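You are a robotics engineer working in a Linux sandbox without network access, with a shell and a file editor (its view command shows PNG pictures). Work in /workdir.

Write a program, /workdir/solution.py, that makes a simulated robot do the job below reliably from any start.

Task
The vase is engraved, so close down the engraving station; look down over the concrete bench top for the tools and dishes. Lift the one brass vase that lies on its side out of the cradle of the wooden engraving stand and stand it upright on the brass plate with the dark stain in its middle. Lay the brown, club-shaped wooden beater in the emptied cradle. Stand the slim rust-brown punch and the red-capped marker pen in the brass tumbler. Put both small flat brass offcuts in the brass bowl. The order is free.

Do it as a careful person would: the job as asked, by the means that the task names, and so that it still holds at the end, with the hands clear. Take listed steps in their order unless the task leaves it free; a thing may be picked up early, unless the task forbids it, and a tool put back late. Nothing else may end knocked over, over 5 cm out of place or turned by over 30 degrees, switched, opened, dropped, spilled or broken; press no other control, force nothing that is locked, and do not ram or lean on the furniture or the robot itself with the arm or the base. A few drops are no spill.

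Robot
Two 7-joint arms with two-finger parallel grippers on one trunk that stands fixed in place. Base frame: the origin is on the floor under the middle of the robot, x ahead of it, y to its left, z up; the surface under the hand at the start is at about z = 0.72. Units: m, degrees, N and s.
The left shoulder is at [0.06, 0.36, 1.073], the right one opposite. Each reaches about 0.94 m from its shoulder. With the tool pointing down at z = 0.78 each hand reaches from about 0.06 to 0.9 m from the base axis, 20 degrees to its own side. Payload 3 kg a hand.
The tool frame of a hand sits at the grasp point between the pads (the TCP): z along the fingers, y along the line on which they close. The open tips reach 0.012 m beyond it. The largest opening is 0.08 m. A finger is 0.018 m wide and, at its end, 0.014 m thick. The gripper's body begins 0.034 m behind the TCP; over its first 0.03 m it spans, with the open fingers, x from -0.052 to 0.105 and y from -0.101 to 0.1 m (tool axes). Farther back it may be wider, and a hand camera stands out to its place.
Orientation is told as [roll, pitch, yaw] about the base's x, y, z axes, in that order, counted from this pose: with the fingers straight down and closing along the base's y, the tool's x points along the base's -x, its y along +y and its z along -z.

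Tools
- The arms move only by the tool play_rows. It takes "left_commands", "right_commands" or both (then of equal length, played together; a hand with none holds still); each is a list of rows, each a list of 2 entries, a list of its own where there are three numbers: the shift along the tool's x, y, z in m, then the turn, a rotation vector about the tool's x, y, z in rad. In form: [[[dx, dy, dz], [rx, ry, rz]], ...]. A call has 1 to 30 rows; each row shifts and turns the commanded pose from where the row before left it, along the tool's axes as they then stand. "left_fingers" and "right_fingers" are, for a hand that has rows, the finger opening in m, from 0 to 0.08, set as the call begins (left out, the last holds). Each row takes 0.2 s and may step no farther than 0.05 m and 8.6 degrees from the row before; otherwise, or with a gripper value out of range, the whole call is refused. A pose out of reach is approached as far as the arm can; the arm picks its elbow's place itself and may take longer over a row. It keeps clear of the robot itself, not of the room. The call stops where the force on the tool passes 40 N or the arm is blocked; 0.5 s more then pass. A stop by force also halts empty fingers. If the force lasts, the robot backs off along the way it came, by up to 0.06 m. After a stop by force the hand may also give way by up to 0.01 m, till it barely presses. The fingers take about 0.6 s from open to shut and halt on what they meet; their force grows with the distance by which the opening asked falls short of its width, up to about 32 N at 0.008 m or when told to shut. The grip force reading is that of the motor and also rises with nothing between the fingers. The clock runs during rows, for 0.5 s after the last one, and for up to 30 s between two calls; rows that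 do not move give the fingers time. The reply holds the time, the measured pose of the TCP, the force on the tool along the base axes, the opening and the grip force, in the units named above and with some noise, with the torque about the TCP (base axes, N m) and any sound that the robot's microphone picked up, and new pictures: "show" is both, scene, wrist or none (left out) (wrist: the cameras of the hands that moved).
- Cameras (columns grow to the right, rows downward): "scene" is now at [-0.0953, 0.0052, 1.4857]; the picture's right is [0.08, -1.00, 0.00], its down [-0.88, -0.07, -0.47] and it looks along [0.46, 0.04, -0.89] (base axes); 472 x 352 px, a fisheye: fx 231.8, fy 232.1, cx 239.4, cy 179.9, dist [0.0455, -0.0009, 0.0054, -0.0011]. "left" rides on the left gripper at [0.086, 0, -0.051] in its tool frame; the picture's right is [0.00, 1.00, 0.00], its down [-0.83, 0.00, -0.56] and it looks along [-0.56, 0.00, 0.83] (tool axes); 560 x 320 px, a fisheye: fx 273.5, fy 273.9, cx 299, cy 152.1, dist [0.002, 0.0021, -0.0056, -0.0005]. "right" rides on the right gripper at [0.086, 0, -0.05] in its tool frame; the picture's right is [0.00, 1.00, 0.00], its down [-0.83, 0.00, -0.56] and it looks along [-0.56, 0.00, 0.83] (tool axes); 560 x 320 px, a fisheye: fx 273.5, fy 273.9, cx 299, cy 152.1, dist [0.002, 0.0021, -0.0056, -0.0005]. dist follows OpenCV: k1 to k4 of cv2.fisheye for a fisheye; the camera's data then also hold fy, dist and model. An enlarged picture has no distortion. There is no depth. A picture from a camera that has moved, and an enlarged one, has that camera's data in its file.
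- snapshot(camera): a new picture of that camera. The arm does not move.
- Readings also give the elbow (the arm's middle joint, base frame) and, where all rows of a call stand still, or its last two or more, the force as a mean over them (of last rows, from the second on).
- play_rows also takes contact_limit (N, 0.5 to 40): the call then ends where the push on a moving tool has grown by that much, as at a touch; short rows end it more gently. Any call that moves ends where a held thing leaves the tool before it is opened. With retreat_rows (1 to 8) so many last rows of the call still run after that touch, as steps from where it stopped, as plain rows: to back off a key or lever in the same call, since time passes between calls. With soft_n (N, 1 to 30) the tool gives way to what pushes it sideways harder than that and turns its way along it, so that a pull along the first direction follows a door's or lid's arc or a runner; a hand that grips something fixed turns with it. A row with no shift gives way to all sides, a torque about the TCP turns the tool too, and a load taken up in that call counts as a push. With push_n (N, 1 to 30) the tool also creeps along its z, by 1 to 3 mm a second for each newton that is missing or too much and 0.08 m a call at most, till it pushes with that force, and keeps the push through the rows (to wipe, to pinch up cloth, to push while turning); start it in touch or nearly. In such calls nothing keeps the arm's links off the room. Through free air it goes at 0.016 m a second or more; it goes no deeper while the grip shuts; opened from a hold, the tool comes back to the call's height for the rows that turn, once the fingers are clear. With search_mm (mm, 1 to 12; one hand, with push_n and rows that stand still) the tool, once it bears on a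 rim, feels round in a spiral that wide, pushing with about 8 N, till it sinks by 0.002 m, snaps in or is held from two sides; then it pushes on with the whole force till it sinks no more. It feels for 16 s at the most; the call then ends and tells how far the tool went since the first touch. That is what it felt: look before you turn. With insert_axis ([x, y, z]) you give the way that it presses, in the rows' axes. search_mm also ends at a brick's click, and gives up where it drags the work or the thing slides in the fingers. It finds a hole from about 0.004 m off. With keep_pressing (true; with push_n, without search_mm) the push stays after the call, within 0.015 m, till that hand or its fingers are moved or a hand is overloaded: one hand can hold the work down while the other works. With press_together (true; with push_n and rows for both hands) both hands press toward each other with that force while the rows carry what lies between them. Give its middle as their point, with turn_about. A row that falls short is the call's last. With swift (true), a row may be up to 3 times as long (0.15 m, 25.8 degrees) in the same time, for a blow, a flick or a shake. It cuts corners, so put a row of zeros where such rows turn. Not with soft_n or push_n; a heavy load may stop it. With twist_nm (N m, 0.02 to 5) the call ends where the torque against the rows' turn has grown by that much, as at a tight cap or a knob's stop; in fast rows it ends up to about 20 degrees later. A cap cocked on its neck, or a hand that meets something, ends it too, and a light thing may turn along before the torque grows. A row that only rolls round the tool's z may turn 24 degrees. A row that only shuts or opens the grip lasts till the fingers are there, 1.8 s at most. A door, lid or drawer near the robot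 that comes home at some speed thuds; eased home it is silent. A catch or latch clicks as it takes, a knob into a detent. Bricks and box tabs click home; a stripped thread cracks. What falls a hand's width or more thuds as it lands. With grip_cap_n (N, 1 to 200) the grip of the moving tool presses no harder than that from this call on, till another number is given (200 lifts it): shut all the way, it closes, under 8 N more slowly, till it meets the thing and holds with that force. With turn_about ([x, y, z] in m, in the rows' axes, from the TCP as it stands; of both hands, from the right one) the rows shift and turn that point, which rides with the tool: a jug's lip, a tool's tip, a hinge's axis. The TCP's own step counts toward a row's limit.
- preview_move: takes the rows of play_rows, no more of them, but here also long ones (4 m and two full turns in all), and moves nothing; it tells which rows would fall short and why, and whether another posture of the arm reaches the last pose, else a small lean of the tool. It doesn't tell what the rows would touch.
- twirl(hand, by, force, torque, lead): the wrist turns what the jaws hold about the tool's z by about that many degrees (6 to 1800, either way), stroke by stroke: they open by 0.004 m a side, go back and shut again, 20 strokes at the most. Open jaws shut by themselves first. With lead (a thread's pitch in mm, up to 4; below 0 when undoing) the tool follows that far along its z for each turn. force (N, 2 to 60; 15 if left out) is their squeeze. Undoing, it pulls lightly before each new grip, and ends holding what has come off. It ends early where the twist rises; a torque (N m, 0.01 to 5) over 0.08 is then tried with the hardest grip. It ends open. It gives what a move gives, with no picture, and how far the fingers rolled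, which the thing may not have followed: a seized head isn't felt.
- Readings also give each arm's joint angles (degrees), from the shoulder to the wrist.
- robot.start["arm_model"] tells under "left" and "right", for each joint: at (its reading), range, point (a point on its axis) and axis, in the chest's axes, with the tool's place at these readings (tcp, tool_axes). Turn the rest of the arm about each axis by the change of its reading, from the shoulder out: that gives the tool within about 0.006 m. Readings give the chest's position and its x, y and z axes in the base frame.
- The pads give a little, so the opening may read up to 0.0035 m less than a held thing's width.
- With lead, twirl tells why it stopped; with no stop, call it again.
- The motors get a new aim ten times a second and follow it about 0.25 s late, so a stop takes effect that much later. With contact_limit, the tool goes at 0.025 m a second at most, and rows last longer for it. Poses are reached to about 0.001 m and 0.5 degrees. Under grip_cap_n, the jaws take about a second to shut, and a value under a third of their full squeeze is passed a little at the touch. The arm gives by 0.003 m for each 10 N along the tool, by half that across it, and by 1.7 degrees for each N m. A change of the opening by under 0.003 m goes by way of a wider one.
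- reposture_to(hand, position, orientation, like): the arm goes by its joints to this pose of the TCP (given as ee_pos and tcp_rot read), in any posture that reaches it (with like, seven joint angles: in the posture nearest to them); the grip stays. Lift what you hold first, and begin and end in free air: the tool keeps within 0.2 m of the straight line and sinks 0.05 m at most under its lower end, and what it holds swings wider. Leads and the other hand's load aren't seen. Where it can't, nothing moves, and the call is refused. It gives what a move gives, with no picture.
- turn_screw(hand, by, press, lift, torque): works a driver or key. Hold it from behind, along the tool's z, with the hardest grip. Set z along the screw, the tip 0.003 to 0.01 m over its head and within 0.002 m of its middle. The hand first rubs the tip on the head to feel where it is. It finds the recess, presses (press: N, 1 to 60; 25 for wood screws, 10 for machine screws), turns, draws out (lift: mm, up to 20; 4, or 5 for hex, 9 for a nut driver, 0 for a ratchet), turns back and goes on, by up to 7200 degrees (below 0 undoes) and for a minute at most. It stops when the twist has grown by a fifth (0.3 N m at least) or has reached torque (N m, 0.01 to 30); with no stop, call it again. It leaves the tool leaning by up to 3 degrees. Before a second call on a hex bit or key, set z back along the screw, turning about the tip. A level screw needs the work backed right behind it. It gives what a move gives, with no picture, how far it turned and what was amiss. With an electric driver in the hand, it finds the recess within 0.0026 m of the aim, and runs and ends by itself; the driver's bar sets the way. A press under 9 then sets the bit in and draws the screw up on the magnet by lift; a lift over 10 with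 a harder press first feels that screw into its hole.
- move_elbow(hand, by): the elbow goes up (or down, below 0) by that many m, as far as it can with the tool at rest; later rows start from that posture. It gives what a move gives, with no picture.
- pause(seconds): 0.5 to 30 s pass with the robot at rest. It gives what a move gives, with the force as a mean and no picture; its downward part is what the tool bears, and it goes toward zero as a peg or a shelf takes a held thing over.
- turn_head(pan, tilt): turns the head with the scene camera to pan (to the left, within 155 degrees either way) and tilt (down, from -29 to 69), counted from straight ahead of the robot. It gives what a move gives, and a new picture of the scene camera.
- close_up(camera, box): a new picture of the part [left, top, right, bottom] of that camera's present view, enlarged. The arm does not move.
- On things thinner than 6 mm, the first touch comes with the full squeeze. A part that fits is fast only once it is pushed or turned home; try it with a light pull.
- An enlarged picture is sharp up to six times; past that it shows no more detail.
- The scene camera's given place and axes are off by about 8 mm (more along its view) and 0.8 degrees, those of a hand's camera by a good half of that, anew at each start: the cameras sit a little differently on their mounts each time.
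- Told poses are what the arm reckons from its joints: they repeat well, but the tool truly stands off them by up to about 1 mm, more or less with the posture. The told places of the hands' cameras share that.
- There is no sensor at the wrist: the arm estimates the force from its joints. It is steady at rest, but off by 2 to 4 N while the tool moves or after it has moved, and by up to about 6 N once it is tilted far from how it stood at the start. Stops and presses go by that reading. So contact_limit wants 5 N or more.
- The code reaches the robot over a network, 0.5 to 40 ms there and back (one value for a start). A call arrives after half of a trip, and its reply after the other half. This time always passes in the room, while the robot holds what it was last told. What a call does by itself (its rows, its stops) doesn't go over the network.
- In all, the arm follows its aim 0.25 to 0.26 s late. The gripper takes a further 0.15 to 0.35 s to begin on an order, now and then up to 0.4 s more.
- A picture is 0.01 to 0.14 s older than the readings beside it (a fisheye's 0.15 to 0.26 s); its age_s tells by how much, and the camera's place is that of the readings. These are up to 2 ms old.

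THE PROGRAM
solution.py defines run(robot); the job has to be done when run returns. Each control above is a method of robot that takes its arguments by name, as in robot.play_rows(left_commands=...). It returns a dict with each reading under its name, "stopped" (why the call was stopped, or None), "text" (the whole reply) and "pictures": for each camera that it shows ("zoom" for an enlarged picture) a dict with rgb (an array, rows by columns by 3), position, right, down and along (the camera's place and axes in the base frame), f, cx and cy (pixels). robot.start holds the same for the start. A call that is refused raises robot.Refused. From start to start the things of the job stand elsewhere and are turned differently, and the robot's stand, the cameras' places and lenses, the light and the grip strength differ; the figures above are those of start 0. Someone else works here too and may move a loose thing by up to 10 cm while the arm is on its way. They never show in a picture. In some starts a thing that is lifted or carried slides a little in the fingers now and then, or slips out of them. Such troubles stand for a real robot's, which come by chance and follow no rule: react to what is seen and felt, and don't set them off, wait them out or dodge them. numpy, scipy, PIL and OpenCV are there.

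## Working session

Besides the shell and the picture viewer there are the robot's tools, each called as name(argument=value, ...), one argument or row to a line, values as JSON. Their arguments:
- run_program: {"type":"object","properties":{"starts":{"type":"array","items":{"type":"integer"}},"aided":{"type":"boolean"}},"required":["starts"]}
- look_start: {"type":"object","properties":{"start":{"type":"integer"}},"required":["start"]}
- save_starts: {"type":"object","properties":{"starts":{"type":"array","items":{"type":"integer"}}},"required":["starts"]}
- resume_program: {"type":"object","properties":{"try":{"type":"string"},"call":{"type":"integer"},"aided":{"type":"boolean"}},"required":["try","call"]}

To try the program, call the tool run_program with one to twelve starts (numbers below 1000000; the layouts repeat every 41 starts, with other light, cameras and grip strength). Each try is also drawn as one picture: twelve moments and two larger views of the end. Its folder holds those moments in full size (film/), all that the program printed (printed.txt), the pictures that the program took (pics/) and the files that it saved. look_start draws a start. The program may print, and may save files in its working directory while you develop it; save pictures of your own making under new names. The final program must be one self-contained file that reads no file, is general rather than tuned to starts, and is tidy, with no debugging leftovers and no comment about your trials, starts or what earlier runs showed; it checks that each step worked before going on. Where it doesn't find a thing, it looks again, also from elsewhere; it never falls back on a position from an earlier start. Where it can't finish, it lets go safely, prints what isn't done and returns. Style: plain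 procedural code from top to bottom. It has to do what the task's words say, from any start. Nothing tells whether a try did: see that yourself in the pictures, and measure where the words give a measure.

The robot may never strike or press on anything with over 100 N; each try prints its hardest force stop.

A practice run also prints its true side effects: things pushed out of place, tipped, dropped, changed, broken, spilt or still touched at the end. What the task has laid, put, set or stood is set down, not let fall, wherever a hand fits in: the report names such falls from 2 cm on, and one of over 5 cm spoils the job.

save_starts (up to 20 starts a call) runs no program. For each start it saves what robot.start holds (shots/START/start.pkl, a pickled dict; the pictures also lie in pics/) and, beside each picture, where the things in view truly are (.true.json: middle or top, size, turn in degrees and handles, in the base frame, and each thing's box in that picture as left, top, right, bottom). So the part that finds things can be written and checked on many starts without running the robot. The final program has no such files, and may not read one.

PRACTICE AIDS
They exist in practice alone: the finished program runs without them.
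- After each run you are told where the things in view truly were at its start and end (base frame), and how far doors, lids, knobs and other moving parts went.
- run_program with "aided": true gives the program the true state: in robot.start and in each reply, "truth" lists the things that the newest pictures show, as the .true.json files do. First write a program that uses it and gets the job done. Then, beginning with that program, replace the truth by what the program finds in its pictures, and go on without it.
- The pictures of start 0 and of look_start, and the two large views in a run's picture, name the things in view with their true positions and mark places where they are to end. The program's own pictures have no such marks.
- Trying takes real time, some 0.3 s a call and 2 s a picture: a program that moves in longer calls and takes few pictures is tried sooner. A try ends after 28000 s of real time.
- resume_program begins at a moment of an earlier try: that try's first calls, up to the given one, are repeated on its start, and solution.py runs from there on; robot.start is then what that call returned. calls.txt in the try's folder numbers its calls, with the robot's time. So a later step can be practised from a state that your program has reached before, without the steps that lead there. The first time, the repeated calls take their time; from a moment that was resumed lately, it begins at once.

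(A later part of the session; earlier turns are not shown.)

```bash
cd /workdir; cat src/7_look.py
```

```text
# ------------------------------------------------------------------- looking

# Poses of the left hand, mirrored for the right one: to look over the bench from above and from the side,
# and to rest and watch the other hand, with the fingers out of the line of sight.
VIEWPOINTS = [[0.45, 0.3, 1.22, 0, 34], [0.5, 0.2, 1.3, -15, 5], [0.55, 0.48, 1.25, -30, 25]]
SIDE_VIEWPOINT = [0.33, 0.62, 1.25, -72, -3]
REST = [0.33, 0.62, 1.25, -72, -22]
AREA = (0.34, 0.62)   # half the sides of the work area
# The least score that counts as having found a thing; they are looked for in this order.
SURE = {'vase': 0.33, 'plate': 0.45, 'bowl': 0.6, 'tumbler': 0.55, 'beater': 0.48, 'pen': 0.52,
        'first offcut': 0.45, 'second offcut': 0.45, 'punch': 0.62}


def work_area(height):
    """A point over the middle of the work area: the bench before the stand, short of the tool rack and the vases."""
    return things['cradle'][0] * [1, 1, 0] + [-0.29, -0.18, BENCH + height]


def note_lens(camera, picture):
    """Keep a camera's data; for a hand's camera, in the frame of its tool."""
    p, R = pose(camera) if camera in SIDE else (np.zeros(3), np.eye(3))
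    lenses[camera] = dict(picture, camera=camera, position=(picture['position'] - p) @ R,
                          **{axis: picture[axis] @ R for axis in ('right', 'down', 'along')})


def zoom(robot, camera, box):
    return make_view(call(robot.close_up, camera=camera, box=[int(edge) for edge in box])['pictures']['zoom'], camera)


def look(robot, point, radius, cameras=CAMERAS):
    """Views of what is around a point, from each camera that faces it."""
    call(robot.pause, seconds=0.5)
    views = []
    for camera in cameras:
        lens = lenses[camera]
        p, R = pose(camera) if camera in SIDE else (np.zeros(3), np.eye(3))
        sight = dict(lens, position=p + R @ lens['position'],
                     **{axis: R @ lens[axis] for axis in ('right', 'down', 'along')})
        size = np.array(lens['rgb'].shape[1::-1])
        middle, half = project(sight, point), lens['f'] * radius / np.linalg.norm(point - sight['position'])
        if (middle < -half / 2).any() or (middle > size + half / 2).any():
            continue
        if half > 130:
            views.append(make_view(call(robot.snapshot, camera=camera)['pictures'][camera], camera))
        else:
            middle = np.clip(middle, half, size - half)
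            views.append(zoom(robot, camera, [*(middle - half), *(middle + half)]))
    return views


def locate(name, views, origin, half, more_views=()):
    """Look for a thing on a level plane and note where it is; what is in it goes along. Tell whether it was found.

    A faint or partial fit will do where the best one of all lies just where the thing was last seen."""
    score, place, angle, shown = search(name, views, origin, half, more_views)[0]
    stayed = name in things and name not in done and np.linalg.norm(place - things[name][0]) < 0.01
    if shown < 0.7 or score < SURE[name] + 0.06 * (name in done) - 0.15 * stayed:
        return stayed and score > 0.15
    for other in done:
        if GOALS[other] == name:
            things[other] = things[other][0] + place - things[name][0], things[other][1]
    things[name] = place, turned('z', angle)
    return True


def relocate(name, views, rough, shift, turn, least, lowest=0):
    """Look for a round thing close to a rough pose; note its pose if it scores enough. Tell whether it was found."""
    centre, axes = rough
    if name == 'vase' and not is_cradled():
        views = masked(views, BENCH, name)

    def pose_of(changes):
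        return centre + changes[:, :3], axes @ turned('yz', changes[:, 3:])

    change, score = fit_pose(name, views, pose_of, [shift] * 3 + [turn] * 2, 0.05, lowest)
    if score > least:
        things[name] = tuple(part[0] for part in pose_of(change[None]))
    return score > least


def locate_in_cradle(views):
    """Look for the vase at the cradle's height, lying with its foot away from the robot. The cradle is under it."""
    fits = []
    for y in np.arange(-0.3, 0.6, 0.2):
        (x, dy, angle), score = fit_pose('vase', views, lambda changes: (
            [0.82, y, CRADLED] + changes * [1, 1, 0], turned('z', changes[:, 2:])), (0.14, 0.13, 40), 0)
        fits.append((score, [0.82 + x, y + dy, CRADLED], angle))
    score, place, angle = max(fits)
    if score > SURE['vase']:
        things['vase'] = np.array(place), turned('z', angle)
        things.setdefault('cradle', things['vase'])
    return score > SURE['vase']


def locate_fallen(views, more_views):
    """Look for the vase on the bench or the plate, lying or standing."""
    middle = work_area(0.045)
    views, more_views = (masked(some, BENCH, 'vase') for some in (views, more_views))
    _, place, angle, _ = search('vase', views, middle, AREA, more_views)[0]
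    lying = ((0.02, 0.02, 0.02, 10, 10), lambda changes: (
        place + changes[:, :3], turned('z', angle) @ turned('yz', changes[:, 3:])))
    standing = (AREA, lambda changes: (
        middle + np.insert(changes, 2, 0.108, 1), np.tile(turned('y', 90), (len(changes), 1, 1))))
    fits = []
    for spread, pose_of in (lying, standing):
        change, score = fit_pose('vase', views + more_views, pose_of, spread, 0)
        fits.append((score, *(part[0] for part in pose_of(change[None]))))
    score, *found = max(fits, key=lambda fit: fit[0])
    if score > SURE['vase']:
        things['vase'] = tuple(found)
    return score > SURE['vase']


def locate_anywhere(name, views, more_views):
    """Look for a thing all over the work area; if it has gone missing, also on the plate and propped on anything."""
    middle = work_area(SHAPES[name][1])
    if locate(name, views, middle, AREA, more_views):
        return True
    if name not in GOALS or name in done or 'plate' not in things:
        return False
    half = 0.04 + rings_of(name)[..., 0].max()
    if locate(name, views, np.array([*things['plate'][0][:2], middle[2] + 0.005]), (half, half), more_views):
        return True
    return GOALS[name] != 'bowl' and any(
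        relocate(name, views + more_views, (place, turned('z', angle)), 0.03, 25, SURE[name])
        for _, place, angle, _ in search(name, views, middle, AREA, more_views))


def locate_again(name, views):
    """Look for a thing around where it was last seen."""
    centre, axes = things[name]
    propped = name == 'vase' or abs(axes[2, 0]) > 0.001
    if propped and relocate(name, views, things[name], 0.02, 10, SURE[name]):
        return True
    return locate(name, views, centre, (0.125, 0.125))


def in_place(name, views):
    """Tell whether a thing is seen at its goal, about as it was left there."""
    goal = GOALS[name]
    if goal == 'bowl':
        return refine(name, views, things[name][0], heading(things[name][1]))[0] > 0.11
    if not relocate(name, views, things[name], 0.025, 18, 0.3, BENCH + 0.075 * (goal == 'tumbler')):
        return False
    centre, axes = things[name]
    off, upright = np.linalg.norm((centre - things[goal][0])[:2]), abs(axes[2, 0])
    if goal == 'cradle':
        return off < 0.07 and upright < 0.4
    return off < 0.04 and upright > (0.98 if goal == 'plate' else 0.8)


def confirmed(name, views):
    """Check a thing that was put in its place. Tell whether it is so surely there that it need not be searched for."""
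    doubted = name in unsure
    if in_place(name, views):
        unsure.discard(name)
        return name in LARGE or (GOALS[name] == 'tumbler' and not doubted)
    pile = [other for other in done if GOALS[other] == 'bowl']
    if name not in pile[:-1]:   # the upper offcut may hide the lower one
        unsure.add(name)
    return False


def survey(robot, viewpoint):
    """Look over the bench with both hands and the head, and find all things; the hands end at rest."""
    cradle_area = np.array([0.82, 0.12, CRADLED]), 0.33
    raised_views = look(robot, *cradle_area, SIDE)
    move_both(robot, viewpoint)
    views = [zoom(robot, hand, [149, 2, 449, 302]) for hand in SIDE]
    move_both(robot, SIDE_VIEWPOINT)
    side_views = [zoom(robot, hand, [189, 22, 409, 242]) for hand in SIDE]
    move_both(robot, REST)
    rests.update({hand: dict(posture=joints(hand), balls=body_balls(hand)) for hand in SIDE})
    note_lens('scene', call(robot.turn_head, pan=0, tilt=48)['pictures']['scene'])
    views.append(zoom(robot, 'scene', [139, 70, 339, 270]))
    raised_views += look(robot, *cradle_area, ['scene'])
    calibrate(views + side_views)
    learn_concrete(views + side_views)
    cradled = 'vase' not in done and locate_in_cradle(raised_views)
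    if 'cradle' not in things:
        return
    for name in sorted(SURE, key=done.__contains__):
        goal_views = raised_views * (name in LARGE) + (views + side_views) * (name != 'beater')
        if name in done and confirmed(name, goal_views):
            continue
        if name == 'vase':
            found = cradled or locate_fallen(views, side_views)
        else:
            found = locate_anywhere(name, views, side_views)
        if found and name in done:
            done.remove(name)
            unsure.discard(name)


def look_around(robot, hand, point, but=None):
    """Find the loose things near a hand anew, and again if one has moved. Give the views and what was found."""
    for _ in range(3):
        views = look(robot, point, 0.2)
        if len(ties) < 70:
            calibrate([view for view in views if view['camera'] == hand])
        near = {name: things[name][0] for name in SURE if name in things and name not in done + [but]
                and np.linalg.norm(things[name][0] - point) < 0.28}
        found = [name for name in near if locate_again(name, views)]
        if not any(has_moved(name, near[name]) for name in found):
            break
    return views, found


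def has_moved(name, centre):
    return np.linalg.norm(things[name][0] - centre) > 0.02


def has_gone(robot, dish):
    """Look at a dish once more and tell whether it is now seen somewhere else."""
    centre = things[dish][0]
    locate_again(dish, look(robot, centre, 0.2))
    return has_moved(dish, centre)


def slid(hold, changes):
    """Holds after the thing has slid along and across its axis and then turned about the TCP."""
    along, across, turn = changes.T
    centre = (hold[0] + 1j * hold[1] + (along + 1j * across) * 1j * np.exp(-1j * np.radians(hold[2])))
    centre = centre * np.exp(-1j * np.radians(turn))
    return np.c_[centre.real, centre.imag, hold[2] + turn]


def measure_hold(name, hand, hold, views):
    """How a round thing sits in the fingers now."""
    change, score = fit_pose(name, views, lambda changes: held(slid(hold, changes), *pose(hand)),
                             (0.04, 0.016, 40), 0.25)
    return slid(hold, change[None])[0] if score > 0.3 else hold
```

```bash
cd /workdir; ls runs/043_start994908/ runs/043_start994908/film; ls runs/043_start994908/pics | grep png | sed -n 1,400p | tr '\n' ' ' | cut -c1-3000; python - <<'E'
from PIL import Image, ImageDraw
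import glob
def sheet(nums, out, H=330):
    ims=[]
    for n in nums:
        f=glob.glob(f'runs/043_start994908/pics/{n:03d}_*.png')[0]
        im=Image.open(f).convert('RGB'); im=im.resize((int(im.width*H/im.height),H),Image.LANCZOS)
        ImageDraw.Draw(im).text((4,4),f.split('/')[-1],fill='yellow'); ims.append(im)
    rows=[ims[i:i+3] for i in range(0,len(ims),3)]
    W=max(sum(i.width for i in r) for r in rows)
    S=Image.new('RGB',(W,H*len(rows)))
    for y,r in enumerate(rows):
        x=0
        for im in r: S.paste(im,(x,y*H)); x+=im.width
    S.save(out)
sheet([178,179,180,184,185,186],'/tmp/a.png',430)
sheet([190,191,192,197,198,199],'/tmp/b.png',430)
E
```

```text
runs/043_start994908/:
calls.txt
film
film.png
pics
printed.txt
solution.py

runs/043_start994908/film:
00_0s.png
01_49s.png
02_74s.png
03_99s.png
04_129s.png
05_162s.png
06_225s.png
07_284s.png
08_351s.png
09_455s.png
10_563s.png
11_641s.png
000_left.png 000_right.png 000_scene.png 002_left.png 003_right.png 005_zoom.png 006_zoom.png 009_zoom.png 010_zoom.png 012_scene.png 013_zoom.png 015_zoom.png 022_zoom.png 023_zoom.png 024_right.png 039_zoom.png 040_zoom.png 041_right.png 048_zoom.png 049_zoom.png 050_right.png 055_zoom.png 056_zoom.png 057_right.png 069_zoom.png 070_left.png 071_zoom.png 086_zoom.png 087_left.png 088_zoom.png 094_zoom.png 095_left.png 096_zoom.png 101_zoom.png 102_left.png 103_zoom.png 114_zoom.png 115_zoom.png 116_right.png 131_zoom.png 132_zoom.png 133_right.png 139_zoom.png 140_zoom.png 141_right.png 147_zoom.png 148_zoom.png 149_right.png 162_zoom.png 163_left.png 164_zoom.png 178_zoom.png 179_left.png 180_zoom.png 184_zoom.png 185_left.png 186_zoom.png 190_zoom.png 191_left.png 192_zoom.png 197_zoom.png 198_left.png 199_zoom.png 205_zoom.png 206_zoom.png 209_zoom.png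 210_zoom.png 212_zoom.png 213_zoom.png 215_scene.png 216_zoom.png 218_zoom.png 225_zoom.png 226_zoom.png 227_right.png 240_zoom.png 241_zoom.png 242_right.png 248_zoom.png 249_zoom.png 250_right.png 254_zoom.png 255_zoom.png 256_right.png 262_zoom.png 263_zoom.png 266_zoom.png 267_zoom.png 269_zoom.png 270_zoom.png 272_scene.png 273_zoom.png 275_zoom.png 282_zoom.png 283_zoom.png 284_right.png 297_zoom.png 298_zoom.png 299_right.png 304_zoom.png 305_zoom.png 306_right.png 310_zoom.png 311_zoom.png 312_right.png 320_zoom.png 321_zoom.png 322_right.png 335_zoom.png 336_zoom.png 337_right.png 344_zoom.png 345_zoom.png 346_right.png 351_zoom.png 352_zoom.png 354_zoom.png 355_zoom.png 358_zoom.png 359_zoom.png 361_scene.png 362_zoom.png 364_zoom.png 
```

View /tmp/a.png

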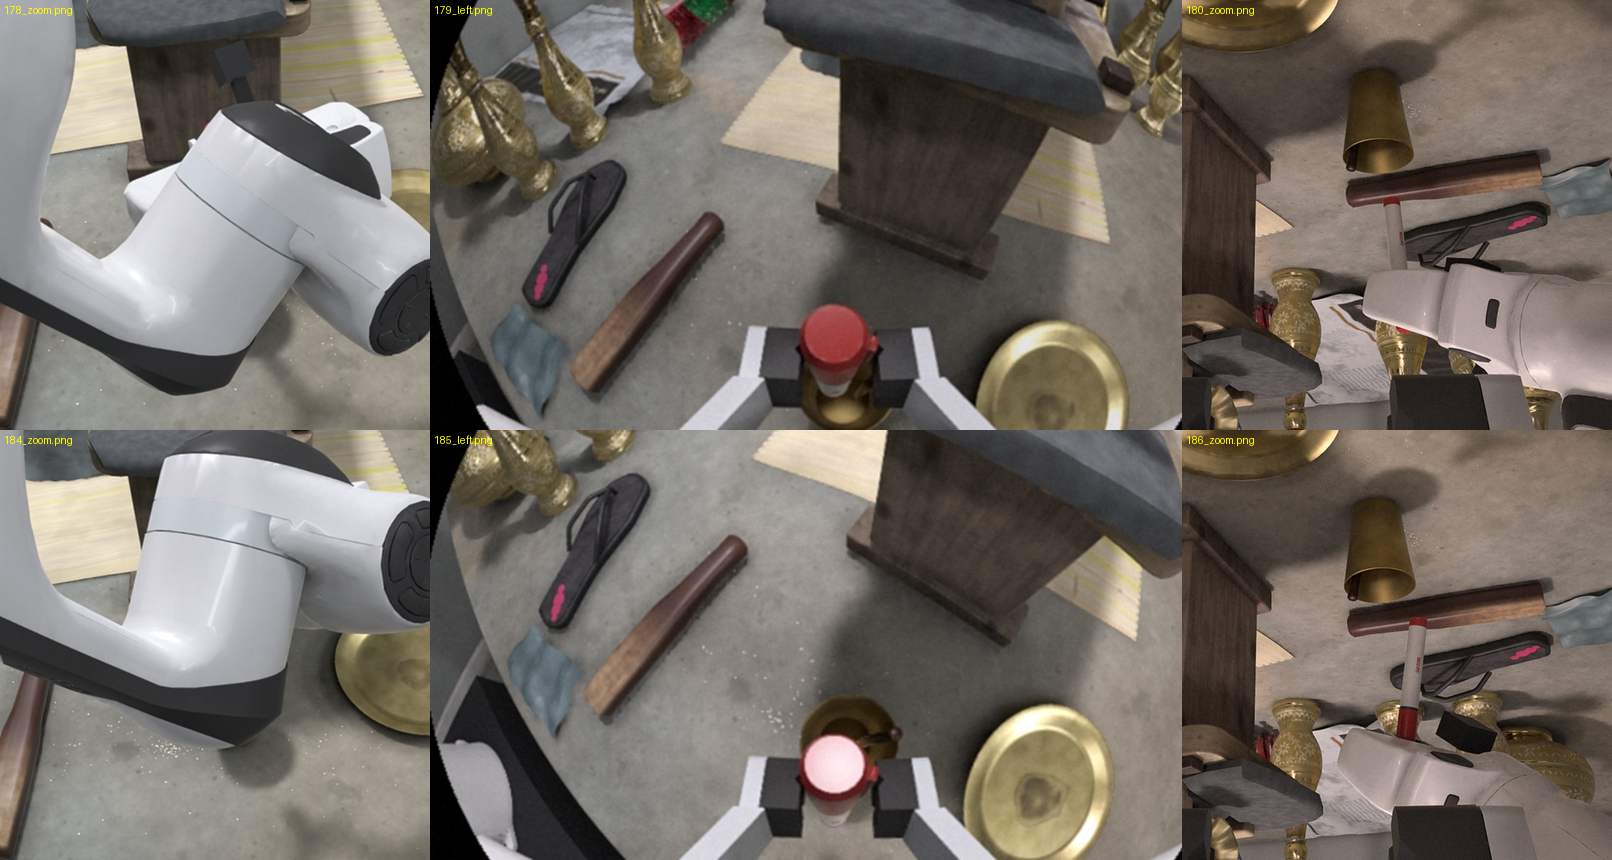

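View /tmp/b.png

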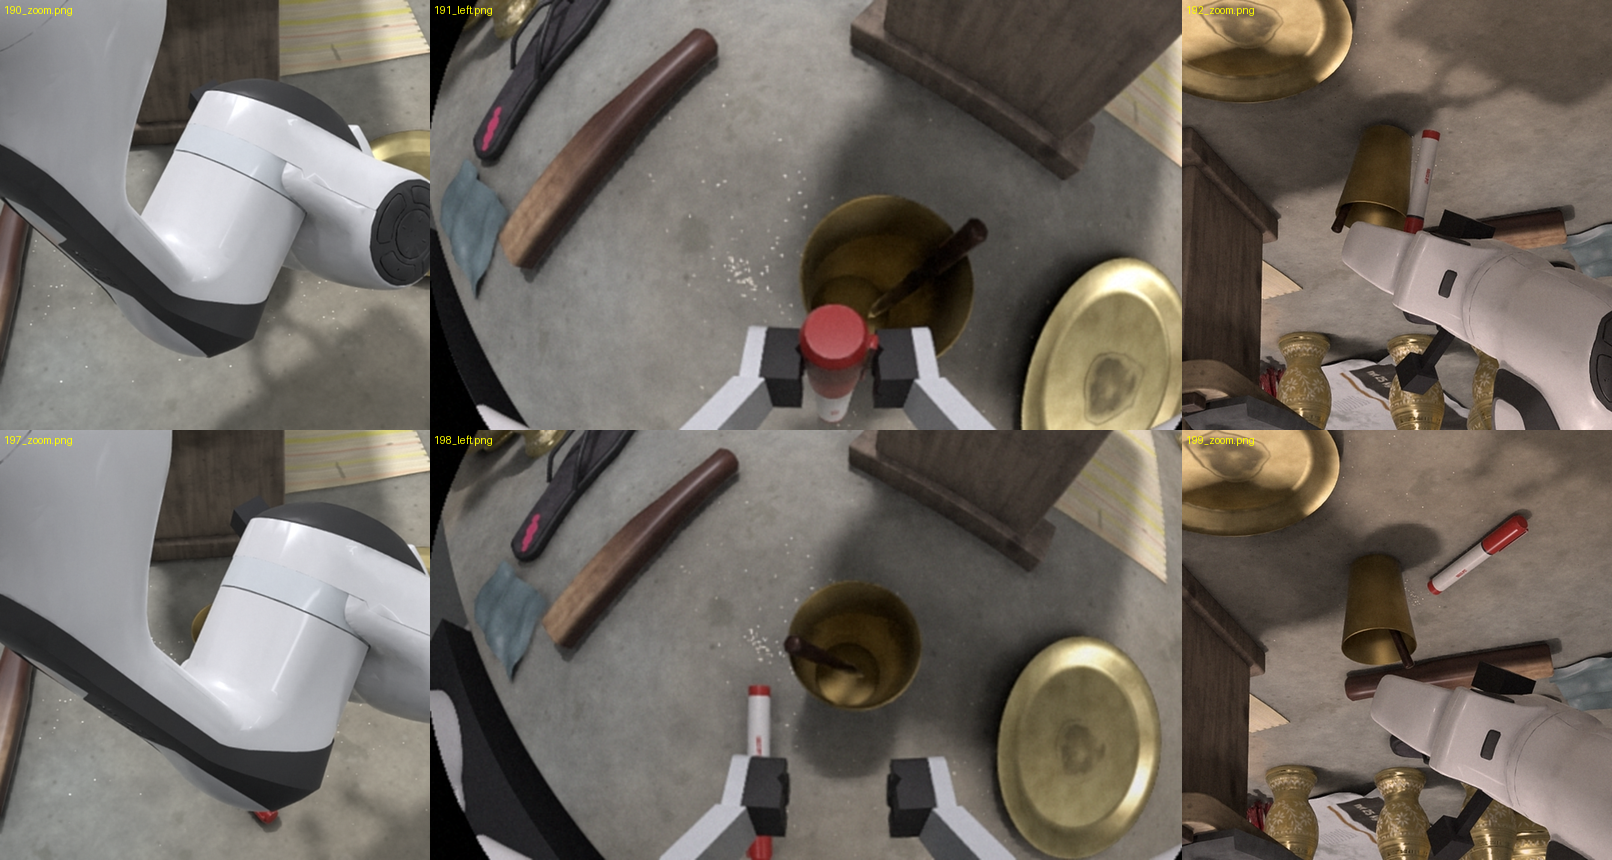

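```bash
cd /workdir; cat > tools/sheet.py <<'E'
import sys, glob
from PIL import Image, ImageDraw
def sheet(folder, nums, out, H=400):
    ims=[]
    for n in nums:
        f=glob.glob(f'runs/{folder}/pics/{n:03d}_*.png')[0]
        im=Image.open(f).convert('RGB'); im=im.resize((int(im.width*H/im.height),H),Image.LANCZOS)
        ImageDraw.Draw(im).text((4,4),f.split('/')[-1],fill='yellow'); ims.append(im)
    rows=[ims[i:i+3] for i in range(0,len(ims),3)]
    W=max(sum(i.width for i in r) for r in rows)
    S=Image.new('RGB',(W,H*len(rows)))
    for y,r in enumerate(rows):
        x=0
        for im in r: S.paste(im,(x,y*H)); x+=im.width
    S.save(out)
sheet(sys.argv[1],[int(a) for a in sys.argv[3:]],sys.argv[2])
E
python tools/sheet.py 043_start994908 /tmp/a.png 225 226 227 240 241 242 248 249 250 254 255 256; sed -n 192,225p runs/043_start994908/calls.txt; cat src/5_plan.py
```

```text
192 389.9 s pause
193 389.9 s close_up
194 390.0 s close_up
195 390.0 s snapshot
196 396.8 s play_rows
197 401.1 s play_rows
198 402.8 s play_rows
199 405.0 s play_rows
200 406.3 s play_rows
201 408.1 s play_rows
202 421.2 s reposture_to
203 422.5 s reposture_to
204 423.6 s reposture_to
205 424.7 s reposture_to
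206 425.7 s pause
207 425.8 s close_up
208 425.8 s close_up
209 425.9 s snapshot
210 431.8 s play_rows
211 437.4 s play_rows
212 438.6 s play_rows
213 439.6 s pause
214 439.7 s close_up
215 439.7 s close_up
216 439.8 s snapshot
217 441.9 s play_rows
218 444.1 s play_rows
219 445.1 s pause
220 445.1 s close_up
221 445.2 s close_up
222 445.2 s snapshot
223 449.3 s reposture_to
224 450.9 s reposture_to
225 452.1 s reposture_to


# ------------------------------------------------------------------ planning

CELL, ROOM_CORNER, ROOM_CELLS = 0.0125, np.array([-0.35, -1.0, 0.7]), np.array([120, 176, 72])

GOALS = {'first offcut': 'bowl', 'second offcut': 'bowl', 'punch': 'tumbler', 'pen': 'tumbler', 'vase': 'plate',
         'beater': 'cradle'}

# For each thing, in m: the opening to come with, its width in the fingers, how high over it the hand comes and
# leaves, and how high over its goal.
SIZES = {'first offcut': (0.038, 0.016, 0.1, 0.07), 'second offcut': (0.038, 0.016, 0.1, 0.07),
         'punch': (0.026, 0.01, 0.1, 0.115), 'pen': (0.037, 0.018, 0.1, 0.14),
         'vase': (0.06, 0.033, 0.08, 0.05), 'beater': (0.06, 0.034, 0.1, 0.05)}

# Ways to grip: from where to where along the axis (mm), the least and most lean of the fingers toward +x,
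# how far askew they may come, and an extra cost.
OFFCUT_GRIPS = [(-6, 6, -15, 15, 0, 0), (-15, 15, -35, 35, 0, 0.7), (-12, 12, -35, 35, 28, 1.5),
                (-22, 22, -35, 35, 20, 3)]
GRIPS = {'first offcut': OFFCUT_GRIPS, 'second offcut': OFFCUT_GRIPS,
         'punch': [(-49, -45, 15, 30, 0, 0), (-50, -42, 5, 42, 0, 0.7)],
         'pen': [(-56, -48, 15, 35, 0, 0), (48, 54, -35, -15, 0, 0),
                 (-58, -44, 5, 45, 0, 0.7), (44, 56, -45, -5, 0, 0.7)],
         'vase': [(-43, -43, 25, 25, 0, 0), (-43, -43, 5, 25, 0, 2)],
         'beater': [(-35, 15, -28, 28, 0, 0), (-65, 45, -30, 30, 0, 1)]}
SHIFT_GRIPS = {'punch': [(-25, 15, -20, 20, 0, 0), (-50, 26, -42, 42, 0, 1)],
               'pen': [(-25, 25, -20, 20, 0, 0), (-58, 56, -45, 45, 0, 1)],
               'beater': [(-35, 15, -28, 28, 0, 0), (-100, 80, -35, 35, 0, 2)]}
VASE_HOLD = np.array([0.041, 0.024, 61.5])   # held by the neck, the vase swings till its mouth rests on the hand
NO_WAY = 20
LEVERS = np.radians([0.55, 0.55, 0.45, 0.45, 0.25, 0.3, 0.16])   # about how far a degree of each joint moves the hand


def surroundings(hand, but=None):
    """All that this arm has to keep clear of, with the other one at rest: a search tree and a coarse distance map."""
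    head = np.c_[grid([-0.12], [0], np.arange(0.8, 1.55, 0.07)), np.full(11, 0.08)]
    balls = np.vstack([head, column_balls(hand)] + [rests[other]['balls'] for other in SIDE if other != hand])
    shell = unit(box_points([-1, -1, -1], [1, 1, 1], 0.7))
    base = plane_points(np.array([0.06, 0, 0.74]), (0.105, 0.49), 0.015)
    cloud = np.vstack([*surfaces(but), *base, *(balls[:, None, :3] + balls[:, None, 3:] * shell)])
    empty = np.ones(ROOM_CELLS, bool)
    empty[cells_of(cloud)] = False
    return cKDTree(cloud, balanced_tree=False, compact_nodes=False), distance_transform_edt(empty, CELL)


def cells_of(points):
    return tuple(np.moveaxis(np.clip(((points - ROOM_CORNER) / CELL).astype(int), 0, ROOM_CELLS - 1), -1, 0))


def strain(share):
    """The cost of having only this share of the room that is wanted."""
    return 1 / np.clip(share, 0.04, 1) - 1 + 20 * np.maximum(0.04 - share, 0)


def crowding(room, balls, tcp):
    """The cost of sets of balls for coming near to anything; the farther from the TCP, the more room they want."""
    reach = np.linalg.norm(balls[..., :3] - tcp[..., None, :], axis=-1)
    wanted = np.minimum(0.006 + 0.18 * reach, 0.04)
    tree, coarse = room
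    gap = coarse[cells_of(balls[..., :3])]
    near = gap - balls[..., 3] < np.minimum(wanted, 0.02) + CELL
    gap[near] = tree.query(balls[near][:, :3])[0]
    gap = np.minimum(gap, np.where(reach < 0.05, 1, balls[..., 2] - BENCH)) - balls[..., 3]
    return strain((gap / wanted).min(-1))


def hand_cost(room, p, R, opening):
    balls = hand_balls(opening)
    cost = in_parts(lambda p, R: crowding(room, placed(balls, p, R), p), p.reshape(-1, 3), R.reshape(-1, 3, 3))
    return cost.reshape(p.shape[:-1])


def arm_cost(room, hand, q):
    """The cost of postures for coming near a joint's limit or the full stretch, and for crowding the links."""
    low, high = arms[hand]['range'].T
    limits = strain(np.minimum(np.minimum(q - low, high - q).min(-1) / 22, (q[..., 3] - 29) / 16))
    rows = q.reshape(-1, 7)
    return limits + crowding(room, link_balls(hand, rows)[:, 2:], forward(hand, rows)[0]).reshape(q.shape[:-1])


def held(holds, p, R):
    """Centre and axes of a thing in the hand. A hold is its centre's x and z and its pitch, in the tool's frame."""
    return p + holds[..., :1] * R[..., 0] + holds[..., 1:2] * R[..., 2], R @ tool_axes(0, holds[..., 2] + 90)


def load_costs(room, name, hold, p, R):
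    """A held thing's cost for crowding or swinging over, and that for going very low or where a fall does harm."""
    rings = rings_of(name)[::3]
    middles = rings.mean(1)
    centre, axes = held(hold, p, R)
    balls = placed(np.c_[middles, np.linalg.norm(rings[:, 0] - middles, axis=1)], centre, axes)
    cost = crowding(room, balls, p)
    if name == 'vase':
        pitch = np.degrees(np.arctan2(R[..., 2, 0], -R[..., 2, 2]))
        cost += np.maximum(np.abs(pitch + 20) - 52, 0) / 3
    harm = 6 * np.maximum(centre[..., 2] - 0.83, 0) + 120 * np.maximum(bench_edge() + 0.18 - centre[..., 0], 0) ** 2
    harm += 3 * ramp(np.minimum(p[..., 2], balls[..., 2].min(-1)), 0.82, 0.76)
    for dish in {'tumbler', 'bowl', 'plate'} & set(things):
        outside = np.linalg.norm(balls[..., :2] - things[dish][0][:2], axis=-1).min(-1) - rings_of(dish).max()
        harm += 1.5 * ramp(outside, 0.08, 0.01)
    return cost, harm


def bench_edge():
    return things['cradle'][0][0] - 0.59


def cheapest(count, cost, *arrays):
    """The rows of least cost, of the cost and of each array."""
    order = np.argsort(cost, kind='stable')[:count]
    return [array[order] for array in (cost, *arrays)]


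def raised(poses, height):
    return poses + np.multiply.outer(height, [0, 0, 1, 0, 0])


def backed(poses, distance):
    """Poses drawn back along the fingers."""
    return np.concatenate([poses[..., :3] - distance * frames(poses)[1][..., 2], poses[..., 3:]], -1)


def is_cradled():
    return things['vase'][0][2] > 0.95


def stands(name):
    return abs(things[name][1][2, 0]) > 0.9


def grip_paths(name, grips):
    """The poses on the way in to grips, and the holds they give.

    A grip is a place along the thing, a lean, a skew, the camera's side (1 for +x) and the length of the way in."""
    along, lean, skew, side, way = grips.T
    centre, axes = things[name][0], turned('y', 90) if stands(name) else things[name][1]
    p = centre + np.multiply.outer(along, axes[:, 0])
    if name != 'vase':
        tips = 0.012 * np.cos(np.radians(lean)) + 0.009 * np.abs(np.sin(np.radians(lean)))
        p[:, 2] += np.maximum(0.004, 0.0006 + tips - 0.8 * SHAPES[name][1])
    elif is_cradled():
        p[:, 2] = np.maximum(p[:, 2], CRADLED + 0.0025)   # any lower, the fingertips meet the cradle's bed
    poses = np.c_[p, heading(axes) + 90 * (1 + side), side * (lean + np.degrees(np.arcsin(axes[2, 0])))]
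    offset = np.einsum('ni,nij->nj', centre - p, frames(poses)[1])
    poses[:, 3] += skew
    outside = backed(poses, way[:, None]) if stands(name) else raised(poses, way)
    holds = np.tile(VASE_HOLD, (len(p), 1)) if name == 'vase' else np.c_[offset[:, ::2], side * (90 - lean)]
    return np.linspace(outside, poses, 3, axis=1), holds


def goal_poses(name, spot, holds, draws):
    """Poses that set a held thing down on a spot or else at its goal. Draws, from -1 to 1, settle what is free."""
    goal = GOALS[name]
    centre, axes = spot or things[goal]
    floor = centre * [1, 1, 0] + BENCH * UP
    yaw, end = 180 * draws[:, 0], np.zeros(len(draws))
    ahead = np.c_[np.cos(np.radians(yaw)), np.sin(np.radians(yaw)), end]
    level = wrap(90 - holds[:, 2], 180)
    if spot:
        yaw, pitch, point = heading(axes) + 180 * (holds[:, 2] > 0), level, centre + 0.001 * UP
    elif goal == 'cradle':
        yaw, pitch = heading(axes) + 180 * (yaw > 0), level - np.sign(yaw) * (8 + 3 * draws[:, 1])
        point = floor + 0.342 * UP - 0.025 * np.abs(draws[:, 2:]) * axes[:, 0]
    elif goal == 'bowl':
        pitch = level + 25 * draws[:, 1]
        pile = 0.008 * sum(GOALS[other] == goal for other in done)
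        point = floor + (0.016 + np.maximum(pile + 0.008 * np.abs(draws[:, 1:2]), 0.012 * np.abs(draws[:, 2:]))) * UP
    else:
        sense = np.sign(holds[:, 0] * np.sin(np.radians(holds[:, 2])) + holds[:, 1] * np.cos(np.radians(holds[:, 2])))
        end = sense * SHAPES[name][0][-1][0][1, 0, 0]
        pitch, point = wrap(90 * (1 - sense) - holds[:, 2]), floor + (0.004 if goal == 'plate' else 0.008) * UP
        other = {'pen': 'punch', 'punch': 'pen'}.get(name)
        if other in done:
            aside = unit((centre - things[other][0]) * [1, 1, 0])
            pitch, point = pitch + 7 * ahead @ aside, point + 0.012 * aside
        elif other:
            pitch, point = pitch - 13 * np.sign(pitch), point - 0.004 * np.sign(pitch)[:, None] * ahead
    poses = np.c_[np.zeros((len(draws), 3)), yaw, pitch]
    middle, axes = held(holds, *frames(poses))
    poses[:, :3] = point - middle - end[:, None] * axes[..., 0]
    return poses


def approaches(room, hand, paths, opening, cost, count):
    """Postures from which rows can follow paths of poses: the costs, postures and row numbers of the best."""
    cost = cost + hand_cost(room, *frames(paths), opening).max(1)
    cost, index = cheapest(len(cost) * 2 // 3, cost, np.arange(len(cost)))
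    q, miss = solve(hand, paths[index, 0])
    course, worst = follow(hand, q, paths[index, 1:])
    cost += 3000 * np.maximum(miss, worst) + arm_cost(room, hand, np.concatenate([q[:, None], course], 1)).max(1)
    cost += strain(25 / np.abs(course[:, -1] - q).max(1).clip(1))
    return cheapest(count, cost, q, index)


def route_costs(room, hand, corners, count, opening, load):
    """Courses of so many evenly spaced postures through sets of corners, with their whole costs and their dangers."""
    sweeps = np.linalg.norm(np.diff(corners, axis=1, prepend=corners[:, :1]) * LEVERS, axis=2).cumsum(1)
    along = np.linspace(0, sweeps[:, -1], count).T
    rows = np.vstack([np.transpose([np.interp(at, sweep, angles) for angles in route.T])
                      for at, sweep, route in zip(along, sweeps, corners)])
    if load and load[0] in ('vase', 'beater'):
        rows = levelled(hand, rows)
    p, R, _, _ = forward(hand, rows)
    cost, harm = load_costs(room, *load, p, R) if load else (0 * p[:, 2], ramp(p[:, 2], 0.92, 0.8))
    costs = np.reshape([arm_cost(room, hand, rows), hand_cost(room, p, R, opening), cost], (3, -1, count))
    unavoidable = np.maximum(costs[..., :1] * ramp(along, 0.2, 0.08), costs[..., -1:] * ramp(along[:, ::-1], 0.2, 0.08))
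    courses = rows.reshape(-1, count, 7)
    steps = np.linalg.norm(np.diff(courses, axis=1) * LEVERS, axis=2)
    danger = (costs - unavoidable).max(2).sum(0) + strain(3 * steps.mean(1) / steps.max(1).clip(1e-6))
    return danger + steps.sum(1) * (0.5 + (0.2 * costs.sum(0) + 0.5 * harm.reshape(-1, count)).mean(1)), danger, courses


def plan_route(room, hand, start, end, opening, load=None, enough=0.6):
    """A course of postures from start to end, after its cost and its danger; a load is (name, hold)."""
    corners = np.linspace(start, end, 5)
    p, R, _, _ = forward(hand, corners[1:4])
    lift = nudge(hand, corners[1:4], p + 0.01 * UP, R, np.zeros((3, 7)))[0] - corners[1:4]
    corners = corners[None]
    for spread in (20, 20, 15, 15, 10, 10, 8, 6, 5, 4, 3, 0):
        cost, danger, courses = route_costs(room, hand, corners, 140, opening, load)
        cost, danger, courses, corners = cheapest(5, cost, danger, courses, corners)
        if danger[0] < enough or not spread:
            return cost[0], danger[0], courses[0]
        trials = corners[np.arange(140) % len(corners)]
        noise = dice.normal(size=(140, 4, 8)) * dice.uniform(0, spread, (140, 1, 1))
        noise = noise[:, :3] * 0.7 + noise[:, 3:] * 0.7
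        trials[:, 1:4] += noise[..., :7] * dice.uniform(0, 1, (140, 1, 1)) + noise[..., 7:] * lift.clip(-3, 3)
        corners = np.vstack([corners, cheapest(7, route_costs(room, hand, trials, 32, opening, load)[0], trials)[1]])


def plan_goal(room, hand, name, spot, cost, q, holds, thorough=False):
    """The best way to set a thing down from any of some postures: (cost, which posture, draws, course)."""
    _, width, _, drop = SIZES[name]
    which, draws = np.arange(2400) % len(q), dice.uniform(-1, 1, (2400, 3))
    poses = goal_poses(name, spot, holds[which], draws)
    paths = np.stack([raised(poses, drop), raised(poses, drop / 2), poses, backed(poses, 0.07)], 1)
    cost = cost[which] + 0.4 * np.abs(draws[:, 1:]).sum(1) * (GOALS[name] in ('bowl', 'cradle'))
    cost, ends, index = approaches(room, hand, paths, width + 0.014, cost, 300)
    least = cost + 0.8 * np.linalg.norm((ends - q[which[index]]) * LEVERS, axis=1)
    best = np.inf, 0, None, None
    for least, cost, end, i in zip(*cheapest(6 if thorough else 3, least, cost, ends, index)):
        if least + (0 if thorough else 1.5) < min(best[0], NO_WAY):
            load = name, holds[which[i]]
            way, _, course = plan_route(room, hand, q[which[i]], end, width, load, enough=0 if thorough else 1)
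            best = min(best, (cost + way, which[i], draws[i], course), key=lambda plan: plan[0])
    return best


def plan_job(name, spot=None):
    """The best way to take a thing so that it can be set down on the spot or else at its goal."""
    opening, _, rise, _ = SIZES[name]
    ways = SHIFT_GRIPS.get(name, GRIPS[name]) if spot else GRIPS[name]
    ways = np.array(ways, float)[np.arange(1800) % len(ways)].T
    side = np.ones(1800) if name == 'vase' else dice.choice([-1.0, 1.0], 1800)
    skew, short = dice.uniform(-1, 1, 1800) * (180 if stands(name) else ways[4]), dice.random(1800) < 0.25
    grips = np.c_[dice.uniform(*ways[:2]) / 1000, dice.uniform(*ways[2:4]), skew, side, rise / (1 + short)]
    paths, holds = grip_paths(name, grips)
    extra = ways[5] + 2 * short + NO_WAY * (name == 'beater') * (paths[:, 0, 4] < -18)
    extra += 4 * sum(np.linalg.norm(paths[:, -1, :3] - bump, axis=1) < 0.012 for bump in bumps)
    plan = dict(cost=np.inf)
    for hand in SIDE:
        room = surroundings(hand, but=name)
        cost, q, index = approaches(room, hand, paths, opening, extra, 1200)
        usable = cost < min(cost[0] + 6, NO_WAY)
        if usable.any():
            total, best, _, _ = plan_goal(room, hand, name, spot, cost[usable], q[usable], holds[index[usable]])
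            if total < plan['cost']:
                plan = dict(cost=total, name=name, spot=spot, hand=hand, posture=q[best], grip=grips[index[best]])
    return plan


def cheaper(plan, other):
    return other if other['cost'] < plan['cost'] else plan


def free_spots(name):
    """Some places on the bench, near a thing and clear of all else, where it could lie."""
    coarse = surroundings('left', but=name)[1]
    places = things['cradle'][0] * [1, 1, 0] + dice.uniform([-0.53, -0.45, 0], [-0.22, 0.24, 0], (1500, 3))
    places[:, 2] = BENCH + SHAPES[name][1]
    axes = turned('z', dice.uniform(-180, 180, (1500, 1)))
    ends = places[:, None] + np.linspace(-1, 1, 5)[:, None] * axes[:, None, :, 0] * rings_of(name)[-1, 0, 0]
    cost = strain(coarse[cells_of(ends)].min(1) / 0.06) + strain(coarse[cells_of(ends + 0.1 * UP)].min(1) / 0.14)
    cost += 2 * np.linalg.norm(places - things[name][0], axis=1) + np.abs(places[:, 1]) + dice.uniform(0, 0.7, 1500)
    cost += 30 * np.maximum(bench_edge() + 0.04 - ends[..., 0].min(1), 0)
    return list(zip(*cheapest(10, cost, places, axes)[1:]))


def plan_shift(name):
    """The best way to lay a thing on a free spot from which its goal can be reached, costed with that second move."""
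    lying, best = things[name], dict(cost=np.inf)
    for tried, spot in enumerate(free_spots(name)):
        things[name] = spot
        onward = plan_job(name)['cost']
        things[name] = lying
        if onward < min(NO_WAY, best['cost']):
            plan = plan_job(name, spot)
            best = cheaper(best, dict(plan, cost=plan['cost'] + onward - 1))
        if best['cost'] < 4 + tried:
            break
    return best


def choose(names):
    """The next move: the first easy one in the order given, or else the least hard."""
    best = dict(cost=np.inf)
    for name in names:
        easy = 9 if name == 'vase' else 6.5   # laid on the bench, the vase may roll
        for planner in (plan_job, plan_job, plan_shift):
            if best['cost'] >= easy:
                best = cheaper(best, planner(name))
        if best['cost'] < 9:
            break
    return best
```

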